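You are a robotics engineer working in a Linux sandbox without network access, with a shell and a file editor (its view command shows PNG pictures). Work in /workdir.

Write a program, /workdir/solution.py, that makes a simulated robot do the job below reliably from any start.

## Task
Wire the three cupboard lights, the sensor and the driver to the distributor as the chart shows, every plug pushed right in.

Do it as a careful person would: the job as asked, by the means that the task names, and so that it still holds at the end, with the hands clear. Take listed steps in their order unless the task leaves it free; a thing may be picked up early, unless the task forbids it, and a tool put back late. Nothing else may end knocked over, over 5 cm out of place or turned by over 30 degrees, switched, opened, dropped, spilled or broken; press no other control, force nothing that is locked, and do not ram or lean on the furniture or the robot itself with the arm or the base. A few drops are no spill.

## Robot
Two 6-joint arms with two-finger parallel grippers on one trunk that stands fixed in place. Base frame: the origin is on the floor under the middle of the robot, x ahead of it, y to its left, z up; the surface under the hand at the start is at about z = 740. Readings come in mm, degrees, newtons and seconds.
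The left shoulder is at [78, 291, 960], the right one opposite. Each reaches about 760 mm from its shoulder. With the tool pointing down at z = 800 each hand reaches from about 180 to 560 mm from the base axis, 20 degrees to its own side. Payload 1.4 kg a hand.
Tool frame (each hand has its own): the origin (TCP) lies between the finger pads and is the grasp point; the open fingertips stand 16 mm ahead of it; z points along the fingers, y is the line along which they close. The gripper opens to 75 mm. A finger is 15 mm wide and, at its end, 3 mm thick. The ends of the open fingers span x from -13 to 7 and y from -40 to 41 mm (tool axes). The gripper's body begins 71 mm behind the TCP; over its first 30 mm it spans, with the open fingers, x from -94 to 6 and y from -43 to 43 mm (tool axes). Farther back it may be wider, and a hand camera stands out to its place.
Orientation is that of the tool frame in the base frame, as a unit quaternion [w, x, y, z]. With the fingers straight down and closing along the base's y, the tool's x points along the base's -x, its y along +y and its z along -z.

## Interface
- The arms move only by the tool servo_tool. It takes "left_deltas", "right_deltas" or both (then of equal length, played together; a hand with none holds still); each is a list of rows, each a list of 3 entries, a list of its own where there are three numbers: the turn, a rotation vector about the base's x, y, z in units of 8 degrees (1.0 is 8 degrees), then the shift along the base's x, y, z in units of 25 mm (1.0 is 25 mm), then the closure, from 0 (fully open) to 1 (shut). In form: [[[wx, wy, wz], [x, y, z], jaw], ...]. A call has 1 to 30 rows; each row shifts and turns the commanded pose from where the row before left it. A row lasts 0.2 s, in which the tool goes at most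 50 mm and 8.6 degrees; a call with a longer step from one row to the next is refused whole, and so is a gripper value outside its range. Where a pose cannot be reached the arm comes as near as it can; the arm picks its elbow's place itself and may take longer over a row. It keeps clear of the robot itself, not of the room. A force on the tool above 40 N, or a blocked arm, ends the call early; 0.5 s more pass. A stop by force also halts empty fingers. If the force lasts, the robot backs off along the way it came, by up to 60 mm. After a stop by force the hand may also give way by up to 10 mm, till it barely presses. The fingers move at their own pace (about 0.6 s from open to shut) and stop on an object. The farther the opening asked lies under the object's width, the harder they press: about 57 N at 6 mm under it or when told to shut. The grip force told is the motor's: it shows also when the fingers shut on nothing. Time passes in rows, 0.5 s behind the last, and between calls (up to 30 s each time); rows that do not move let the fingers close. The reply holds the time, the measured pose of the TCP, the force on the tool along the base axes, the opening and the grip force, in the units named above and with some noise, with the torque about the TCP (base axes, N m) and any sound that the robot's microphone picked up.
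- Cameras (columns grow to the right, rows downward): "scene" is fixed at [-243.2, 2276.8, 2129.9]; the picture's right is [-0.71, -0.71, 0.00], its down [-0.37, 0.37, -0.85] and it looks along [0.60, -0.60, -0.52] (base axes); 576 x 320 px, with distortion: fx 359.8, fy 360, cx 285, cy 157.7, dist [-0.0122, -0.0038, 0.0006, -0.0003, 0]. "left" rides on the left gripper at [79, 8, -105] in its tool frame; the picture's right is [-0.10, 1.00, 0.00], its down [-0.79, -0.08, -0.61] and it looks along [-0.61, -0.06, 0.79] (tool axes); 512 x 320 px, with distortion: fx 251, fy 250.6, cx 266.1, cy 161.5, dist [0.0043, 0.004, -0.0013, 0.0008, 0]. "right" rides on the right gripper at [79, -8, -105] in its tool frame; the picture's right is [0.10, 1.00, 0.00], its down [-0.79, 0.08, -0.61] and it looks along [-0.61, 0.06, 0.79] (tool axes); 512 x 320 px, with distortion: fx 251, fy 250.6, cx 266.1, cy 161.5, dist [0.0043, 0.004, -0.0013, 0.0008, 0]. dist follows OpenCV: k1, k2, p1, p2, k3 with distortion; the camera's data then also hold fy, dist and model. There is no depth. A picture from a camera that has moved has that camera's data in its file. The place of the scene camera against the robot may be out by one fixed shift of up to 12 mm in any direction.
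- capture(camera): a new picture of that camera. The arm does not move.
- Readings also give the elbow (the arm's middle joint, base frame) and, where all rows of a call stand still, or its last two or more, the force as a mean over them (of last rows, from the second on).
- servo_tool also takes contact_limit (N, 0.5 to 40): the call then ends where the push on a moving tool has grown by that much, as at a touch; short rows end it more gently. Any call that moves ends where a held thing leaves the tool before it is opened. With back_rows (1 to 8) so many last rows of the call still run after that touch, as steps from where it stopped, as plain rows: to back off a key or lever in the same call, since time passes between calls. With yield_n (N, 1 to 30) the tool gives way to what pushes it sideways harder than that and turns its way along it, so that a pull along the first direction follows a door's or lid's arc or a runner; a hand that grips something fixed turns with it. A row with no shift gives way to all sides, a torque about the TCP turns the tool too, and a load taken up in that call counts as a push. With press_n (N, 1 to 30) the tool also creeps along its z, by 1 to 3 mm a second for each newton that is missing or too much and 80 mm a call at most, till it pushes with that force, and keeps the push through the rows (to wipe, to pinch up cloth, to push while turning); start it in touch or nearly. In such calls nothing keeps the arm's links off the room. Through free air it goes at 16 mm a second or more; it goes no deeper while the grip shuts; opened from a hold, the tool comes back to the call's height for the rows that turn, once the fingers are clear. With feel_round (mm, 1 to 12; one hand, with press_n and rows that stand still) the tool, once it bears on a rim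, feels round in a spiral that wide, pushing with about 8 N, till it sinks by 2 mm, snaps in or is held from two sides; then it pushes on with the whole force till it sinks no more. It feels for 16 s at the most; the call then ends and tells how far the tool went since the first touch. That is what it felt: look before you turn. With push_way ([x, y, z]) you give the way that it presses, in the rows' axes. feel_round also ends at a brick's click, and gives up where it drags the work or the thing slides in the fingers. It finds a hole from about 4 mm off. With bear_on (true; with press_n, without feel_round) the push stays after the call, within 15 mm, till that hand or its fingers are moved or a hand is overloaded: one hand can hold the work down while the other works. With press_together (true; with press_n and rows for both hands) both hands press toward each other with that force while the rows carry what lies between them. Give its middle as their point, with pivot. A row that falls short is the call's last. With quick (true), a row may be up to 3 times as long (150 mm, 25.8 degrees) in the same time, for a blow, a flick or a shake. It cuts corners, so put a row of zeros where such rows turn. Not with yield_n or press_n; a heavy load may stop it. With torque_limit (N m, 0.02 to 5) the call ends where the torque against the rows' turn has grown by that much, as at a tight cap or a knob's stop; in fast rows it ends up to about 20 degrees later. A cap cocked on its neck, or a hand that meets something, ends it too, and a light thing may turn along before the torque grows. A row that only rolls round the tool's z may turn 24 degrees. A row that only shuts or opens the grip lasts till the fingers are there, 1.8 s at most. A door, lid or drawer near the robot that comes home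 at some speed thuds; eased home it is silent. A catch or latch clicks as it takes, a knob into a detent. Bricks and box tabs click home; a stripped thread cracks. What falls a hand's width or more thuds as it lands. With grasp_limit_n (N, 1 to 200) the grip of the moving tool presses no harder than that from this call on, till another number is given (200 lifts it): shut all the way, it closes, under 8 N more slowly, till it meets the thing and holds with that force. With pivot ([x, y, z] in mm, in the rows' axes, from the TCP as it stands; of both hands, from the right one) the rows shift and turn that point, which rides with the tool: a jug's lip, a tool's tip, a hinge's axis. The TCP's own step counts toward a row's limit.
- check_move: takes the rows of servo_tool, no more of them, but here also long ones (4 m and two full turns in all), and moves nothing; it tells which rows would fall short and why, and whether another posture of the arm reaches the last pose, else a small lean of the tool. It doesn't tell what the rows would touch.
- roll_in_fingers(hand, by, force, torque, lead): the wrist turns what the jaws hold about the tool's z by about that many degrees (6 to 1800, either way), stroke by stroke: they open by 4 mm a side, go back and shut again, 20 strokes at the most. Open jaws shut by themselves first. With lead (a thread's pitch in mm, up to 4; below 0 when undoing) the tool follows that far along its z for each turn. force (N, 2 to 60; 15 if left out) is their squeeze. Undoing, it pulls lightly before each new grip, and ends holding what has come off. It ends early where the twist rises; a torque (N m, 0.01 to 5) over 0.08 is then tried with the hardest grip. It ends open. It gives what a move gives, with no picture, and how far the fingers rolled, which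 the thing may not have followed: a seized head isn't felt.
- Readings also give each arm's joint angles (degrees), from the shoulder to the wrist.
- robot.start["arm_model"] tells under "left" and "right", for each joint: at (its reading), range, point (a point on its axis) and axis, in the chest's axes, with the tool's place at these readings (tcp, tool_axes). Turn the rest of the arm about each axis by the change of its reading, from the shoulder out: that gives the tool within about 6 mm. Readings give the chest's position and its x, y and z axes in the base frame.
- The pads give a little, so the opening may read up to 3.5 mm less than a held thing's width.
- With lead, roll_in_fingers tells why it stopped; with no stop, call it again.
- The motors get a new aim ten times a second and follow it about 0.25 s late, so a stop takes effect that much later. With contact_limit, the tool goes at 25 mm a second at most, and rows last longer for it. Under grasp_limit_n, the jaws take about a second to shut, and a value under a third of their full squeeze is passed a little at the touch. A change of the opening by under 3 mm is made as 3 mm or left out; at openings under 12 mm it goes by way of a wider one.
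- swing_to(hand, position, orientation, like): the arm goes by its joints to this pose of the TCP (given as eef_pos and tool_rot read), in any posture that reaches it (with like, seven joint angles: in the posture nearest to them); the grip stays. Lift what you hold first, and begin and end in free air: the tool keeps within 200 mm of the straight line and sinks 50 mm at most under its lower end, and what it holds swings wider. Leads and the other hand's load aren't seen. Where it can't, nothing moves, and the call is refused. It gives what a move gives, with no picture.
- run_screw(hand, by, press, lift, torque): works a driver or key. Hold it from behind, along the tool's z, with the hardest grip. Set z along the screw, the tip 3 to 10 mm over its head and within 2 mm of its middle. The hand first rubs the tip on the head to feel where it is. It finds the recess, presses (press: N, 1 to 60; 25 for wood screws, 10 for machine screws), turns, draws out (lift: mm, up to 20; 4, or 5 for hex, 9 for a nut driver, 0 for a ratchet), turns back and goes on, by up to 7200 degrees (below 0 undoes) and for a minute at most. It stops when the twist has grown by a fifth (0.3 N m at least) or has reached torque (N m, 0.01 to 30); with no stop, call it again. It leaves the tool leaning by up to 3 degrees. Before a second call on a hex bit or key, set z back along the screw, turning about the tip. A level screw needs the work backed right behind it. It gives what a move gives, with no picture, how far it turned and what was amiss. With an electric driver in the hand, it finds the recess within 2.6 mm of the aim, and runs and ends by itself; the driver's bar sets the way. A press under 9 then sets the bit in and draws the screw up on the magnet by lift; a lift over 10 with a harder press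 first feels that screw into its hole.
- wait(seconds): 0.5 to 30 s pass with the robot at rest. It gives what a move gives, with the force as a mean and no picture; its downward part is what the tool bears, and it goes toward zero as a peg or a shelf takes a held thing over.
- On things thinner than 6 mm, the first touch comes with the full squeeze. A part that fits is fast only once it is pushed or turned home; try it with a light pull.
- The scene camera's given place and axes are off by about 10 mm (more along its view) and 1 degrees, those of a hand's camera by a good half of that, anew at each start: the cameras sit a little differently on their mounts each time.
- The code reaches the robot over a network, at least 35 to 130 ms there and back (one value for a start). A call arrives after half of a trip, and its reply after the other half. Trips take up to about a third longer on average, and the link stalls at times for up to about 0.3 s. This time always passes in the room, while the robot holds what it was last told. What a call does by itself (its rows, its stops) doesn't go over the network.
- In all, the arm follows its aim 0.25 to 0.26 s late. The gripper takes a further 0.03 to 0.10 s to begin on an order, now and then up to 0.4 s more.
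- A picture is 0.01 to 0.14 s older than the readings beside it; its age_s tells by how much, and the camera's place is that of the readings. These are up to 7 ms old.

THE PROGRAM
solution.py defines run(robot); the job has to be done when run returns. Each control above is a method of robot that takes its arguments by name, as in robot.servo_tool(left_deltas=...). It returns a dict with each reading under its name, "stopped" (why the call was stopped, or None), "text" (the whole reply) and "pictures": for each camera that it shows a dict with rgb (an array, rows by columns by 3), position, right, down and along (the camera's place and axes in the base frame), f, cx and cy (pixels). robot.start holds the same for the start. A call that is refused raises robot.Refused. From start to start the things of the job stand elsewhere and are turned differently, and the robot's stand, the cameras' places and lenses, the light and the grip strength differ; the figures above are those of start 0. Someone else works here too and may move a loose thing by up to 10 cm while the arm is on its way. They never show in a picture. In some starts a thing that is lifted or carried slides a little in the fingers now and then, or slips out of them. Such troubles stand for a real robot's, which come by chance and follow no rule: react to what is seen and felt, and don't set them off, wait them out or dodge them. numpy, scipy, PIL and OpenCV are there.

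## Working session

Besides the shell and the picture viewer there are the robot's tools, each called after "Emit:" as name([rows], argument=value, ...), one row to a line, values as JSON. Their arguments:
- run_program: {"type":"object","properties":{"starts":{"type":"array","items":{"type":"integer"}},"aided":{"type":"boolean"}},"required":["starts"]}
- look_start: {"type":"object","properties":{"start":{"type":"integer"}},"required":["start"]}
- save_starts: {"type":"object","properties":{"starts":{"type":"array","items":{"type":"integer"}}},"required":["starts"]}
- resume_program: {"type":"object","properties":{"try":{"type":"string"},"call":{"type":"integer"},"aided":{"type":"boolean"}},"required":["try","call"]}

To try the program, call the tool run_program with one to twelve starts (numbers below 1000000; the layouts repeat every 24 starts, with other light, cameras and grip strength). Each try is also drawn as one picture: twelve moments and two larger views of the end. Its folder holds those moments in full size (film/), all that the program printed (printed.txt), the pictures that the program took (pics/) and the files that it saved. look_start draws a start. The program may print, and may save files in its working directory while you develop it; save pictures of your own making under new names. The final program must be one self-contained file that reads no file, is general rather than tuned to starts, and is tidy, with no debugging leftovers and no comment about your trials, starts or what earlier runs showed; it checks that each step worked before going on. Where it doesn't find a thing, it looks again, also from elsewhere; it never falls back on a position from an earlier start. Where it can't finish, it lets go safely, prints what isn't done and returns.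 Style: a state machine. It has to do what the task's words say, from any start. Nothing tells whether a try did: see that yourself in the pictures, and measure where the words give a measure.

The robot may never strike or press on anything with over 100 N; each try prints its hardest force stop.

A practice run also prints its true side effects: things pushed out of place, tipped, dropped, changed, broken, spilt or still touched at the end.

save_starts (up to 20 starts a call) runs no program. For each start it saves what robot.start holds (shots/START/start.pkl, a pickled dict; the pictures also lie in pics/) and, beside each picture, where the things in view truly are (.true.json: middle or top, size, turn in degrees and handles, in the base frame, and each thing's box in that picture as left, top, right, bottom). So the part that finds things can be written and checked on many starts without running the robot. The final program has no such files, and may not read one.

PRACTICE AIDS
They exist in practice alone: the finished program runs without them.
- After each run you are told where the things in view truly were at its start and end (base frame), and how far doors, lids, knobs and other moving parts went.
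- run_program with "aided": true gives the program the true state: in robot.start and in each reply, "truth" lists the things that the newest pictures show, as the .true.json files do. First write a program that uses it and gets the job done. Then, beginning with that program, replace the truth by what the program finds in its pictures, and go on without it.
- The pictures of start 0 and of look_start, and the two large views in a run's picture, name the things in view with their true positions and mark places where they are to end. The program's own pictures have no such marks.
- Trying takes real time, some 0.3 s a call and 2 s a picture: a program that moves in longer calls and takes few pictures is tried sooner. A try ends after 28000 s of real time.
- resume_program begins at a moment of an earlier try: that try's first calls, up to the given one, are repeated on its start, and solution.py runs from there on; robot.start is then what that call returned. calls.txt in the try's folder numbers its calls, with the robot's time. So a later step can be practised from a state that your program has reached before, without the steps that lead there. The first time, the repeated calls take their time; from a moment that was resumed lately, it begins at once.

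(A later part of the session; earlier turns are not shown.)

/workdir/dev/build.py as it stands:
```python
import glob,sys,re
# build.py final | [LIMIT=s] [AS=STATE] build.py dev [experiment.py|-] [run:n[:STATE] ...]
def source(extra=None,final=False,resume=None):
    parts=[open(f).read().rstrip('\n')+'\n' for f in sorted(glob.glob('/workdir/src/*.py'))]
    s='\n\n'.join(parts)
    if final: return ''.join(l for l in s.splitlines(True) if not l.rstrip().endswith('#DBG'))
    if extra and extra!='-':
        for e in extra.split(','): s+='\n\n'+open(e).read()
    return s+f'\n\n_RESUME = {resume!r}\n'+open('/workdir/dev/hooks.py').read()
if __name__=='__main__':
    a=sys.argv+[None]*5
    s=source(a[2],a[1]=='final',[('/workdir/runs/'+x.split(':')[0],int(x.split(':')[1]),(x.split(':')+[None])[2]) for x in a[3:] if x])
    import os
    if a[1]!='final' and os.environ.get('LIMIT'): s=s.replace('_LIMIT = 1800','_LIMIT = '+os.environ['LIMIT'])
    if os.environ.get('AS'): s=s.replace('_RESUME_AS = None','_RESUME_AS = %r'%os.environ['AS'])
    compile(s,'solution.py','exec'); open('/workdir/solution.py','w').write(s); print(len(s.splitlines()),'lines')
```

```bash
cd /workdir && cat src/g_leads.py src/i_outlines.py | grep -v '#DBG'
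```

```text
# ----------------------------------------------------------------------------------------------------------------
# Plugs and leads on the table. A plug's frame: the middle of its body, x along the pin
# ----------------------------------------------------------------------------------------------------------------

COLOURS = WHITE, BLACK, RED = ("white", "black", "red")
HALF_LENGTH, HALF_WIDTH, TAIL, CABLE_RADIUS = 13.0, 6.5, 10.0, 1.75
PIN = {WHITE: 10.0, BLACK: 15.0, RED: 10.0}
CABLE = {WHITE: 430.0, BLACK: 265.0, RED: 245.0}  # from tail to tail, or to the driver
WORST_MISFIT = 70.0
GREEN = np.float32([-0.2, 1.0, -0.8])
TABLE_FRONT, TABLE_RIGHT, TABLE_LEFT = -248.0, -440.0, 505.0
BODY = np.array(list(itertools.product((-HALF_LENGTH, HALF_LENGTH), *[(-HALF_WIDTH, HALF_WIDTH)] * 2)))


class Plug:
    """A plug and how it lies; fit tells how clearly it was seen, and surety how clearly which end has the pin."""

    def __init__(self, colour, centre, axes, fit=0.0, surety=0.0):
        self.colour, self.centre, self.axes, self.fit, self.surety = colour, vec(centre), axes, fit, surety

    def reversed(self):
        return Plug(self.colour, self.centre, self.axes * [-1, -1, 1], self.fit, -self.surety)

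    @property
    def heading(self):
        return heading_of(self.axes[:, 0])

    def place(self, along, left=0.0, up=0.0):
        return self.centre + np.stack(np.broadcast_arrays(along, left, up), -1) @ self.axes.T



def on_table(local, margin=0.0):
    """Whether these places, in the board's frame, lie on the free part of the table."""
    ahead, left = local[..., 0], local[..., 1]
    plate = (ahead > PLATE[0] - margin) & (left > PLATE[1] - margin) & (left < PLATE[2] + margin)
    return ((ahead > TABLE_FRONT + margin) & (ahead < BACK_WALL - margin) & (left > TABLE_RIGHT + margin)
            & (left < TABLE_LEFT - margin) & ~plate)


def relief_of(view, board):
    """Each pixel's colour against that of the table around it, and for each paint how far the pixel is to be trusted."""
    colour = np.log(blur(view.rgb.astype(np.float32), 0.6) + 3.0)
    small = cv2.resize(colour, None, fx=0.25, fy=0.25, interpolation=cv2.INTER_AREA)
    pixels = 4.0 * np.indices(small.shape[:2])[::-1].reshape(2, -1).T + 1.5

    def free(height, margin):
        places = view.on_plane(pixels, UP * (TABLE + height))
        inside = on_table(board.local(places), margin) & ((places - view.eye) @ view.axes[:, 2] > 0)
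        return inside.reshape(small.shape[:2]).astype(np.float32)

    table = free(0.0, 3.0) * shrink(view.open_mask(), 4)[2::4, 2::4]
    if table.sum() < 30:
        return np.zeros_like(colour), 0.0
    ground = np.broadcast_to(np.median(small[table > 0], 0), small.shape)
    for spread, sigma in ((0.3, 8.0), (0.16, 4.0), (0.12, 3.0)):
        weight = table * np.exp(-((small - ground) ** 2).mean(2) / spread ** 2 - (((small - ground) @ GREEN) / 0.1) ** 2)
        ground = (blur(small * weight[..., None], sigma) + 0.02 * ground) / (blur(weight, sigma) + 0.02)[..., None]
    low, high = free(0.0, 0.0), free(2 * HALF_WIDTH + 1.0, 0.0)
    ground, trust = [cv2.resize(image, view.rgb.shape[1::-1], interpolation=cv2.INTER_LINEAR)
                     for image in (ground, np.dstack([np.maximum(low, high), low, np.maximum(low, high)]))]
    return colour - ground, trust


def greyness(relief):
    """1 for what lacks the table's green. A shadow is as green as the table, which tells it from a black plug."""
    return np.clip(-blur(relief @ GREEN, 0.6) / 0.17, -0.2, 1.1)


def paints(view, board):
    """How white, black and red each pixel is against the table around it, in three channels of about 0 to 1."""
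    relief, trust = relief_of(view, board)
    light, red = relief.mean(2), np.clip((relief[..., 0] - relief[..., 1:].mean(2) - 0.3) / 0.7, 0.0, 1.0)
    grey = greyness(relief) * np.clip(1.0 - 3.0 * red, 0.0, 1.0)
    dark = np.clip((-light - 0.1) / 0.3, 0.0, 1.0)
    white = (1.0 - dark) * (0.4 * grey + 0.6 * np.clip(light / 0.45, -0.2, 1.1) * (red < 0.2))
    black = 0.75 * grey * dark + 0.3 * np.clip((-light - 0.3) / 0.6, 0.0, 1.0) * (red < 0.2)
    return bridged(np.float32(np.dstack([white, black, red]) * (0.4 + 0.6 * trust)))


def bridged(paint):
    """The paints with each of them carried on under the cables of other colours that lie across it."""
    own = np.maximum(paint, 0.0)
    cover = np.clip(cv2.dilate(own.sum(2, keepdims=True) - own, disc(1)) / 0.5, 0.0, 1.0)
    return paint + cover * (cv2.morphologyEx(paint, cv2.MORPH_CLOSE, disc(6)) - paint)


def before_plate(view, board, paint):
    """The paints with what lies before the plate's grey front judged against that front, where it faces the camera."""
    if board.local(view.eye)[0] > PLATE[0] - 10.0:
        return paint
    light = blur(view.log.mean(2), 0.6)
    front = Grid(board.place(PLATE[0], PLATE[2], PLATE_TOP), -UP, -board.axes[:, 1], (20, int(PLATE[2] - PLATE[1])))
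    shades, seen = view.sample(front.points(), light)
    ground = np.ma.median(np.ma.array(shades, mask=~seen), 1, keepdims=True).filled(0.0)
    for spread in (0.3, 0.2, 0.15):
        weight = seen * np.exp(-((shades - ground) / spread) ** 2)
        total, weight = ndimage.gaussian_filter1d([shades * weight, weight], 20.0)
        ground = np.float32((total + 0.02 * ground) / (weight + 0.02))
    places = view.on_plane(np.indices(light.shape)[::-1].reshape(2, -1).T, front.origin, board.axes[:, 0])
    rows, columns = [each.reshape(light.shape) for each in front.cell(places)]
    light -= lookup(ground, columns, rows)
    own = np.dstack([np.clip(light / 0.5, 0.0, 1.0), np.clip((-light - 0.08) / 0.35, 0.0, 1.0) * (paint[..., 2] < 0.2), paint[..., 2]])
    rays = ((places - view.eye) @ board.axes[:, :2]).reshape(light.shape + (2,))
    share = np.clip(np.minimum(rows, PLATE_TOP - TABLE + 1.0 - rows), 0.0, 1.0) * (columns > 0) * (columns < front.shape[1])
    share *= np.clip((rays[..., 0] / norm(rays, 2) - 0.5) / 0.25, 0.0, 1.0)
    return np.float32(paint + share[..., None] * (own - paint))


def plug_fit(view, image, centres, axes, margin):
    """How well plugs in these poses fit one channel of a view's paints, and what share of each one is in view."""
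    eye = np.einsum("nij,ni->nj", axes, view.eye - centres)

    def shade(points):
        values, seen = view.sample(centres[:, None] + np.einsum("nij,pj->npi", axes, points), image)
        return values, seen.astype(np.float32)

    def step(points, normal):
        (inner, seen), (outer, seen_too) = shade(points - margin * normal), shade(points + margin * normal)
        return ((inner - outer) * seen * seen_too).sum(1) / np.maximum((seen * seen_too).sum(1), 0.5 * len(points))

    top, seen = shade(np.array([(x, y, HALF_WIDTH) for x in np.linspace(-10, 10, 5) for y in (-4, 0, 4)]))
    top = np.minimum(top, 1.0)
    mean = (top * seen).sum(1) / np.maximum(seen.sum(1), 1.0)
    fit = solid = 0.4 * mean + 0.6 * np.sort(np.where(seen > 0, top, mean[:, None]), 1)[:, :7].mean(1)
    for axis, sign in itertools.product((0, 1), (-1, 1)):
        normal, half = sign * np.eye(3)[axis], BODY[-1, axis]
        spots = np.linspace(-11, 11, 7) if axis else (-5.0, -3.5, 3.5, 5.0)
        edge = half * normal + np.outer(spots, np.eye(3)[1 - axis])
        shown = np.clip((eye @ normal - half) / np.maximum(eye[:, 2], 1.0) * HALF_WIDTH / margin, 0.0, 1.0)
        upper, lower = step(edge + HALF_WIDTH * UP, normal), step(edge - (HALF_WIDTH - 1.0) * UP, normal)
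        fit = fit + (0.4 if axis else 0.3) * (np.maximum(upper, -0.1) + shown * np.maximum(lower, 0.0))
    return fit * np.clip(0.4 + 1.1 * solid, 0.4, 1.0), seen.mean(1)


def tail_fit(view, image, plug):
    """How clearly a view shows a tail with a cable behind this plug: from about -1 (none) to 1."""
    eye = (view.eye - plug.centre) @ plug.axes

    def shade(along, left, up):
        values, seen = view.sample(plug.place(along, left, up), image)
        hidden = along + (eye[0] - along) * (HALF_WIDTH - up) / (eye[2] - up) > -HALF_LENGTH - 1.5
        return (np.clip(values / 0.8, 0.0, 1.0) - 0.5) * (seen & ~(hidden & (eye[0] > along)))

    flanks = shade(np.array([-15.5, -18.0, -20.5]), np.array([[-2.3], [2.3]]), 1.0).mean()
    swing, bend, run = np.meshgrid(np.arange(-24, 25, 6), np.arange(-2.4, 2.5, 0.4), np.arange(2, 40, 4), indexing="ij")
    arcs = -HALF_LENGTH - TAIL - 4.0 * np.exp(1j * np.radians(swing + bend * run)).cumsum(2)
    cable = np.average(shade(arcs.real, arcs.imag, np.maximum(-0.2 * run, -4.5)), 2, 50.0 - run).max()
    return 0.8 * flanks + 1.2 * cable


class Scan:
    """What some views of the table show of the plugs and leads."""

    def __init__(self, views, board):
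        self.views, self.board = views, board
        self.paints = {view: before_plate(view, board, paints(view, board)) for view in views}

    def picture(self, grid):
        """The paints on a raster, and how well each cell is seen."""
        return mosaic(self.views, grid.points(), self.paints.get)

    def litter(self):
        grid = self.board.plan(0.0, TABLE_LEFT, TABLE + 3.0, (130, 475), 2.0)
        return grid, np.clip(self.picture(grid)[0].max(2) - 0.25, 0.0, 1.0)

    def clutter(self, points):
        """How much of any paint lies at these places of the table, as a mean."""
        grid, litter = self.litter
        return lookup(litter, *grid.cell(points)[::-1]).mean()

    def witnesses(self, colour, point):
        """The views that see a point best, each with its weight and its paint of a colour."""
        rated = [(view.sample(point)[1] * (view.eye[2] - TABLE) / norm(view.eye - point) ** 2, view) for view in self.views]
        return [(quality ** 2, view, np.ascontiguousarray(self.paints[view][..., COLOURS.index(colour)]))
                for quality, view in sorted(rated, key=lambda pair: -pair[0])[:3] if quality > 0]

    def fits(self, colour, centres, axes, margin):
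        total, weights = np.zeros(len(centres)), 1e-30
        for weight, view, image in self.witnesses(colour, centres.mean(0)):
            fit, share = plug_fit(view, image, centres, axes, margin)
            weight *= share.mean() ** 4 + 1e-3
            total, weights = total + weight * fit, weights + weight
        return total / weights

    def tail(self, plug):
        """How clearly the views show a tail with a cable behind this plug, or 0 if none of them can tell."""
        witnesses = self.witnesses(plug.colour, plug.place(-HALF_LENGTH))
        return (sum(weight * tail_fit(view, image, plug) for weight, view, image in witnesses)
                / (1e-30 + sum(weight for weight, _, _ in witnesses)))

    def orient(self, plug):
        """The plug, turned round if the cable is seen at its other end."""
        plug.surety = self.tail(plug) - self.tail(plug.reversed())
        return plug if plug.surety > 0 else plug.reversed()

    def search(self, plug, reach, step, turns, margin):
        """The best of the poses around that of a plug."""
        shifts = np.arange(-reach, reach + 0.01, step)
        centres = plug.place(*np.meshgrid(shifts, shifts)).reshape(-1, 3)
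        axes = np.array([frame(plug.heading + angle) for angle in turns])
        centres, axes = np.repeat(centres, len(axes), 0), np.tile(axes, (len(centres), 1, 1))
        fits = self.fits(plug.colour, centres, axes, margin)
        return Plug(plug.colour, centres[fits.argmax()], axes[fits.argmax()], fits.max())

    def sharpen(self, plug):
        plug = self.search(plug, 3.0, 1.0, np.arange(-12, 13, 4), 1.6)
        return self.search(plug, 1.0, 0.5, np.arange(-3, 4, 1.5), 1.2)

    def plugs(self, colour, around=None, reach=None):
        """All that may be plugs of a colour, the clearest first."""
        if around is None:
            grid = self.board.plan(60, TABLE_LEFT, TABLE + 11.0, (215, 630), 1.5)
        else:
            grid = Grid(vec(around[:2] + reach, TABLE + 11.0), (-1, 0, 0), (0, -1, 0), (int(reach / 0.75),) * 2, 1.5)
        picture, quality = self.picture(grid)
        inside = on_table(self.board.local(grid.points()), -4.0) & (quality > 0.2)
        solid = blur(cv2.morphologyEx(np.clip(picture[..., COLOURS.index(colour)], 0, 1) * inside, cv2.MORPH_OPEN, disc(2)), 4.0)
        peaks = np.argwhere((solid == cv2.dilate(solid, disc(5))) & (solid > 0.12))
        found = []
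        for row, column in sorted(peaks, key=lambda peak: -solid[tuple(peak)])[:16]:
            plug = Plug(colour, vec(grid.place(row, column)[:2], TABLE + HALF_WIDTH), np.eye(3))
            found.append(self.sharpen(self.search(plug, 7.5, 2.5, np.arange(0, 180, 15), 2.4)))
        distinct = []
        for plug in sorted(found, key=lambda each: -each.fit):
            local = self.board.local(plug.centre)
            if on_table(local, 2.0 if local[0] < 15.0 else 30.0) and not any(overlap(plug, other) for other in distinct):
                distinct.append(self.orient(plug))
        return distinct

    def gaps(self, colour):
        """A raster of the table, and how much each cell lacks of a colour's paint: from 0 to 1."""
        grid = self.board.plan(20.0, TABLE_LEFT, TABLE + 3.0, (290, 945))
        picture, quality = self.picture(grid)
        paint = blur(picture[..., COLOURS.index(colour)], 0.7)
        return grid, np.where(quality > 0.2, 1.0 - np.clip(paint / 0.7, 0.0, 1.0), 0.6).astype(np.float32)

    def cable(self, plug):
        """Places where a plug's cable is clearly seen, each as a plug that lies there along the cable."""
        grid, gaps = self.gaps(plug.colour)
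        ways = np.exp(1j * np.radians(np.arange(0.0, 180.0, 10.0)))
        cells = np.argwhere(gaps < 0.4) @ [1.0, 1j]
        if plug.colour == WHITE:
            traces = [trace(gaps, *tail_cell(grid, plug), length) for length in range(18, 170, 24)]
            cells = np.array([ends[costs.argmin()] for ends, _, costs in traces])
        strips = cells[:, None, None, None] + ways[:, None, None] * (np.arange(-9.0, 10.0, 3.0) + [[-6j], [0j], [6j]])
        shades = lookup(gaps, strips.imag, strips.real).mean(3)
        clarity = shades[..., ::2].min(2) - shades[..., 1]
        spots = []
        for k in (-clarity.max(1)).argsort():
            centre, way = vec(grid.place(cells[k].real, cells[k].imag)[:2], plug.centre[2]), ways[clarity[k].argmax()]
            if clarity[k].max() > 0.4 and all(norm(spot.centre - centre) > 14.0 for spot in spots):
                spots.append(Plug(plug.colour, centre, frame(heading_of(way.real * grid.down + way.imag * grid.right)), clarity[k].max()))
        return spots

    def misfits(self, plugs):
        """For each two of these white plugs, how badly a white cable of the right length fits between their tails."""
        grid, gaps = self.gaps(WHITE)
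        tails, ways = np.transpose([tail_cell(grid, plug) for plug in plugs])
        costs = np.empty((len(plugs), len(plugs)))
        for k, (tail, way) in enumerate(zip(tails, ways)):
            ends, courses, cost = trace(gaps, tail, way, CABLE[WHITE])
            miss = (ends[:, None] - tails) / ways
            costs[k] = (cost[:, None] + (miss.real / 3.0) ** 2 + (miss.imag / 2.0) ** 2
                        + (np.angle(-courses[:, None] / ways, deg=True) / 15.0) ** 2).min(0)
        return np.minimum(0.5 * (costs + costs.T), WORST_MISFIT)


def tail_cell(grid, plug):
    """Where on a raster the cable leaves a plug, and in which direction, as complex numbers."""
    start, further = [complex(*grid.cell(plug.place(-HALF_LENGTH - TAIL - behind))) for behind in (0.0, 1.0)]
    return start, further - start


def trace(gaps, start, way, length):
    """The ends, last directions and costs of the smooth lines of that length that keep best off the gaps.

    Places and directions are complex numbers: row + i * column.
    """
    count, bends = round(length / 6.0), np.array([-24.0, -12.0, -4.0, 0.0, 4.0, 12.0, 24.0])
    ends, ways, costs = np.array([start]), np.array([way]), np.zeros(1)
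    for _ in range(count):
        ways = ways[:, None] * np.exp(1j * np.radians(bends))
        middles, ends = [(ends[:, None] + ways * part * length / count).ravel() for part in (0.5, 1.0)]
        costs = (costs[:, None] + (bends / 22.0) ** 2).ravel() + sum(lookup(gaps, p.imag, p.real) for p in (middles, ends))
        ways, order = ways.ravel(), costs.argsort()
        cells = np.round(ends.real / 2.0) + 1e3 * np.round(ends.imag / 3.0) + 1e6 * np.round(np.angle(ways, deg=True) / 10.0)
        keep = order[np.sort(np.unique(cells[order], return_index=True)[1])[:1500]]
        ends, ways, costs = ends[keep], ways[keep], costs[keep]
    return ends, ways, costs


def overlap(plug, other):
    axis, other_axis = [each.place(np.linspace(-11, 11, 6)) for each in (plug, other)]
    return norm(axis[:, None, :2] - other_axis[:, :2], 2).min() < 8.0
# ----------------------------------------------------------------------------------------------------------------
# A plug's outline against the table tells how it sits in the fingers, or in its socket
# ----------------------------------------------------------------------------------------------------------------


def paint_of(view, board, colour):
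    return np.ascontiguousarray(paints(view, board)[..., COLOURS.index(colour)])


def shade_of(view, board, colour):
    """Like the plug's paint, but a white plug also shows where the fingers' shadow falls on it."""
    paint = paint_of(view, board, colour)
    return np.maximum(paint, greyness(relief_of(view, board)[0])) if colour == WHITE else paint


def sit_in_hand(views, board, grip, colour):
    """The held plug's pitch and shift against the grip, from views in which only the background differs.

    The camera looks along the plug from behind and above. It sees the plug's outline, and a bright ridge on its rear
    top edge. Points in the plug's upright plane are complex numbers. Most plugs sit just as they lay: level.
    """
    view, paint = views[0], np.min([shade_of(each, board, colour) for each in views], 0)
    light = np.log(np.mean([each.rgb for each in views], (0, 3), np.float32) + 10.0)
    axes = view.tool @ grip.tool.T
    plug = Plug(colour, view.tcp - axes @ grip.tcp, axes)
    eye = complex(*((view.eye - plug.centre) @ axes)[::2])
    lefts = np.arange(-4.5, 4.6, 1.0)
    height = np.full(len(lefts), HALF_WIDTH) if view.gap < 15.0 else math.sqrt(2.0) * HALF_WIDTH - np.abs(lefts)
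    pitch, along, slip = np.mgrid[-40.0:30.1, -7.0:7.1:0.5, -2.0:2.1].reshape(3, -1)
    rise = np.maximum(-0.25 * pitch, 0.12 * pitch) + slip * (0.35 + 0.06 * np.abs(pitch)) + height.max() - HALF_WIDTH
    roundings = ((-1, 1, 0.0), (1, 1, 0.0 if colour == WHITE else 0.35), (-1, -1, 1.2), (1, -1, 1.2))
    corners = np.array([ahead * (HALF_LENGTH - inset) + 1j * up * (height - inset) for ahead, up, inset in roundings])
    rays = corners * np.exp(1j * np.radians(pitch))[:, None, None] + (along + 1j * rise)[:, None, None] - eye

    def shade(image, edge, above):
        point = eye + edge * (1.0 + 1j * above / np.abs(edge))
        return lookup(image, *view.project(plug.place(point.real, lefts, point.imag)))

    def steps(way):
        """The fall of the paint across the upper (1) or the lower (-1) outline, for each pose and each column."""
        edge = np.take_along_axis(rays, (way * np.angle(-rays / eye)).argmax(1)[:, None], 1)[:, 0]
        return shade(paint, edge, -way) - shade(paint, edge, way)

    over, crest, under = [shade(light, rays[:, 0], above).mean(1) for above in (1.85, -0.15, -2.15)]
    ridge = (np.minimum(crest - over, 0.3) + np.minimum(crest - under, 0.3)) / 0.6
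    ridge_shows = np.clip(np.angle(rays[:, 1] / rays[:, 0]).mean(1) * abs(eye) / 3.0 - 1.0, 0.0, 1.0)
    fit = steps(1).mean(1) + 0.8 * np.sort(steps(-1), 1)[:, -3:].mean(1) + 0.7 * ridge_shows * np.maximum(ridge - 0.3, 0.0)
    oddity = 0.2 * (1.0 - np.exp(-(pitch / 1.5) ** 2)) + 0.003 * np.abs(pitch) + 0.02 * slip ** 2 + 0.005 * along ** 2
    best = (fit - oddity).argmax()
    return pitch[best], vec(along[best], 0.0, rise[best])


def sit_in_socket(view, board, colour, socket):
    """How far a plug stands out of its socket by the place of its rear and tail; infinite if it is not there."""
    grid = board.plan(-8.0, socket + 18.0, SOCKET_HEIGHT - 0.5 * HALF_WIDTH, (96, 73), 0.5)
    paint, seen = view.sample(grid.points(), paint_of(view, board, colour))
    behind, aside = np.meshgrid(np.arange(-8.0, 12.0, 0.5), np.arange(-10.0, 10.1, 0.5), indexing="ij")
    shape = np.abs(aside) < np.interp(behind, (-0.1, 0.1, TAIL, TAIL + 0.1), (HALF_WIDTH, 4.0, 2.7, CABLE_RADIUS))
    fits = cv2.matchTemplate(paint * seen, blur(shape.astype(np.float32), 1.5), cv2.TM_CCOEFF_NORMED).max(1)
    return 16.0 + 0.5 * fits.argmax() - 2 * HALF_LENGTH if fits.max() > 0.6 else math.inf
```

```bash
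cd /workdir && cat runs/0{25,28,32,33}_*/log.txt | grep TROUBLE | sed -E 's/^\[[^]]*\] TROUBLE //; s/[0-9.-]+//g' | cut -c1-80 | sort | uniq -c | sort -rn; grep -l Traceback runs/0{25,28,32,33}_*/log.txt; python3 dev/build.py final; awk 'length>124{print NR": "length": "$0}' solution.py | wc -l;  awk 'length>120{print NR}' solution.py | wc -l
```

```text
     35 PICK something lies under the fingers
     21 PICK the right arm was stopped: out of reach
     14 CHART no two readings agree
     12 CHOOSE no hand can take the white plug
      9 TUG the fingers did not close on the cable
      8 INSERT the plug does not go home
      5 PICK the fingers did not close on the plug alone
      5 INSPECT the black plug is not where it was
      5 GAUGE it hangs askew in the fingers
      5 CHOOSE a black plug is not in sight
      4 INSPECT no hand can take the white plug
      3 SCAN the left arm was stopped: out of reach
      3 INSPECT the white plug is not where it was
      3 INSPECT the red plug is not where it was
      1 SCAN the left arm was stopped: stopped in row  (left hand): the force on the too
      1 RECOVER the left arm was stopped: out of reach
      1 RECOVER a lead holds the left hand back
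      1 PICK the left arm was stopped: out of reach
      1 GAUGE a lead holds the left hand back
      1 DRAW the fingers did not keep it
      1 CHOOSE no hand can take the black plug
2247 lines
23
46
```

```bash
cd /workdir && grep -c "TROUBLE CHART" runs/0{25,28,32,33}_*/log.txt | grep -v ":0"; grep -c "out of reach" runs/0{25,28,32,33}_*/log.txt | grep -v ":0"; grep -h "\] chart" runs/03[23]_*/log.txt | sed -E 's/^\[[^]]*\] //' | sort | uniq -c; for f in src/*.py; do grep -v '#DBG' $f | awk -v f=$f 'length>120{print f": "length": "$0}'; done
```

```text
runs/028_start126/log.txt:4
runs/028_start130/log.txt:9
runs/028_start140/log.txt:1
runs/025_start103/log.txt:1
runs/025_start107/log.txt:2
runs/028_start120/log.txt:7
runs/028_start121/log.txt:8
runs/028_start141/log.txt:6
runs/032_start203/log.txt:2
     48 chart {297.0: '3', 213.0: '1', -223.0: '4'}
src/b_arm.py: 122: STRAIGHT_ELBOW, SLOW_ELBOW = 32.0, 50.0  # the links do not follow the motor beyond the one, and trail it beyond the other
src/b_arm.py: 122: BULGES = np.array([(70.0, 0.0, -133.0), (-63.0, -29.0, -69.0), (-63.0, 29.0, -69.0), (0.0, -15.0, 0.0), (0.0, 15.0, 0.0)])
src/d_motion.py: 121:             rows = [[(np.degrees(rotvec_of(tool @ last_tool.T)) / 8.0).tolist(), ((tcp - last) / 25.0).tolist(), arm.jaw]
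src/e_board.py: 126:         for step, turns, depth, width in ((6.0, np.arange(-60, 61, 3.0), 400, 800), (2.0, np.arange(-3, 3.1, 0.5), 100, 360)):
src/g_leads.py: 121:     """Each pixel's colour against that of the table around it, and for each paint how far the pixel is to be trusted."""
src/g_leads.py: 121:         weight = table * np.exp(-((small - ground) ** 2).mean(2) / spread ** 2 - (((small - ground) @ GREEN) / 0.1) ** 2)
src/g_leads.py: 135:     own = np.dstack([np.clip(light / 0.5, 0.0, 1.0), np.clip((-light - 0.08) / 0.35, 0.0, 1.0) * (paint[..., 2] < 0.2), paint[..., 2]])
src/g_leads.py: 124:     share = np.clip(np.minimum(rows, PLATE_TOP - TABLE + 1.0 - rows), 0.0, 1.0) * (columns > 0) * (columns < front.shape[1])
src/g_leads.py: 124:         rated = [(view.sample(point)[1] * (view.eye[2] - TABLE) / norm(view.eye - point) ** 2, view) for view in self.views]
src/g_leads.py: 129:         solid = blur(cv2.morphologyEx(np.clip(picture[..., COLOURS.index(colour)], 0, 1) * inside, cv2.MORPH_OPEN, disc(2)), 4.0)
src/g_leads.py: 121:             if on_table(local, 2.0 if local[0] < 15.0 else 30.0) and not any(overlap(plug, other) for other in distinct):
src/g_leads.py: 138:                 spots.append(Plug(plug.colour, centre, frame(heading_of(way.real * grid.down + way.imag * grid.right)), clarity[k].max()))
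src/g_leads.py: 123:         costs = (costs[:, None] + (bends / 22.0) ** 2).ravel() + sum(lookup(gaps, p.imag, p.real) for p in (middles, ends))
src/g_leads.py: 125:         cells = np.round(ends.real / 2.0) + 1e3 * np.round(ends.imag / 3.0) + 1e6 * np.round(np.angle(ways, deg=True) / 10.0)
src/h_plans.py: 123: # Where the fingertips may take a plug: to do what, how far along it, how high over the table, how wide open, at what cost.
src/h_plans.py: 132: BODY_HOLDS = (Hold("PICK", -3.0, 3.0, OPEN_GAP, 0.0), Hold("PICK", -7.0, 4.8, OPEN_GAP, 0.6), Hold("PICK", 2.0, 4.8, OPEN_GAP, 0.8))
src/h_plans.py: 125:         tips = np.array([(x, y * hold.gap, FINGERTIP[2]) for x in (FINGER[0][1], FINGER_BACK) for y in (-0.5, 0.5)]) @ tool.T
src/h_plans.py: 126:         return cls(arm, vec(hold.along, side, hold.height - HALF_WIDTH) - vec(tips.mean(0)[:2], tips[:, 2].min()), tool, hold)
src/h_plans.py: 133:         under = sum(np.interp(distance(plug.place(BODY[:, 0]), other, 35.0, 20.0), (8.0, 14.0), (6.0, 0.0)) for other in self.seated)
src/h_plans.py: 129:         return under + self.behind * np.interp(DRIVER - self.board.local(plug.centre)[1], (-35.0, -15.0, 80.0), (0.0, 8.0, 12.0))
src/h_plans.py: 127:         loose, seated = [[other for other in plugs if norm(other.centre - tcp) < 150.0] for plugs in (self.loose, self.seated)]
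src/h_plans.py: 126:         if (self.board.clearance(points) < margin).any() or any(distance(points, other, 35.0, 3.0) < 1.5 for other in seated):
src/h_plans.py: 124:                 ends = [seat(self.board, self.plug.colour, self.socket, out=out, lean=(pitch, roll)) for out in (0.0, 35.0)]
src/h_plans.py: 130:                 best = cheapest([best, Plan(max(self.strain(grip, end) for end in ends) + abs(roll) / 10.0, grip, (pitch, roll))])
src/h_plans.py: 122:                         for hold in BODY_HOLDS for way in self.entries[hold] if abs(self.turn_needed(self.plug)) <= 180.0)
src/h_plans.py: 128:         poses = [*itertools.product(BODY_HOLDS, (0, 180), (10, -10, 30, 42)), *itertools.product([ASLANT], (-25, 25), (41, 45))]
src/h_plans.py: 130:                     pulls.append((norm(goal.centre - stage) / 150.0 + (norm(pull) - 0.7 * gain) / 100.0 + self.cover(goal), pull))
src/h_plans.py: 123:                 grip = Grip(arm, (tcp - plug.centre) @ plug.axes, plug.axes.T @ tool, BY_THE_CABLE._replace(along=-length))
src/h_plans.py: 127:         for angle in [0.0, *np.copysign(np.arange(20.0, abs(needed) + 10.0 if abs(needed) <= 180.0 else 120.0, 15.0), needed)]:
src/h_plans.py: 133:                 plan.cost += max(self.onward(Plug(goal.colour, goal.centre, frame(goal.heading + angle))) for angle in (0.0, spring))
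src/i_outlines.py: 123:     fit = steps(1).mean(1) + 0.8 * np.sort(steps(-1), 1)[:, -3:].mean(1) + 0.7 * ridge_shows * np.maximum(ridge - 0.3, 0.0)
src/j_wiring.py: 122:         return any(end.colour == plug.colour and ahead > -28.0 and abs(left - end.socket) < 18.0 for end in self.seated())
src/j_wiring.py: 124:             found = [plug for plug in scan.plugs(colour) if plug.fit > LEAST_FIT[colour] * (1.0 + self.may_be_seated(plug))]
src/j_wiring.py: 130:             moved = [[math.sqrt(norm(end.plug.centre - plug.centre) + 0.5 * min(abs(wrap(end.plug.heading - plug.heading)), 60.0))
src/j_wiring.py: 125:             self.misfit[np.ix_(seen, seen)] += 0.5 * (traced | traced[:, None]) * (misfits - self.misfit[np.ix_(seen, seen)])
src/j_wiring.py: 124:         for order, flips in itertools.product(itertools.permutations(leads), itertools.product((1, -1), repeat=len(leads))):
src/j_wiring.py: 122:                 options.append((sum(rank * self.where(step.end)[0] + (self.where(step.end)[1] - step.socket) ** 2 / 5000.0
src/z_job.py: 124:         print(f"Not done: these plugs are not right in: {', '.join(undone)}." if undone else "Done: all nine plugs are in.")
src/z_job.py: 121:             sights += [(-120, -50, TABLE, -85, 20, 235), (-100, 80, TABLE, -50, 20, 235), (-95, 285, TABLE, 45, 20, 235),
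src/z_job.py: 124:         for left, swing, tilt, distance in ((220, 0, 52, 450), (205, 10, 58, 400), (240, -10, 55, 420), (220, 20, 50, 470)):
src/z_job.py: 129:         self.end.plug = self.end.plug or Plug(self.end.colour, self.board.place(-25.0, self.step.socket, TABLE), self.board.axes)
src/z_job.py: 127:         anchor = self.board.place(-45.0, self.step.other_socket, TABLE) if taut else other and other.place(-HALF_LENGTH - TAIL)
src/z_job.py: 122:             sightings += [(0.5 * norm(plug.centre - end.plug.centre) - 10.0 * plug.fit + handicap, plug) for plug in near]
src/z_job.py: 130:         return self.held.pose(seat(self.board, self.end.colour, self.step.socket + left, SOCKET_HEIGHT + up, out, self.plan.lean))
src/z_job.py: 127:             peak, one_way, other_way = [rig.loaded(arm, spin @ tool, tip, force * ahead) for spin in (np.eye(3), rock, rock.T)]
src/z_job.py: 121:             self.put_down(grip, planner.detour([Plan(0.0, grip)], self.places(planner, stow=False)).goal or planner.plug)
```

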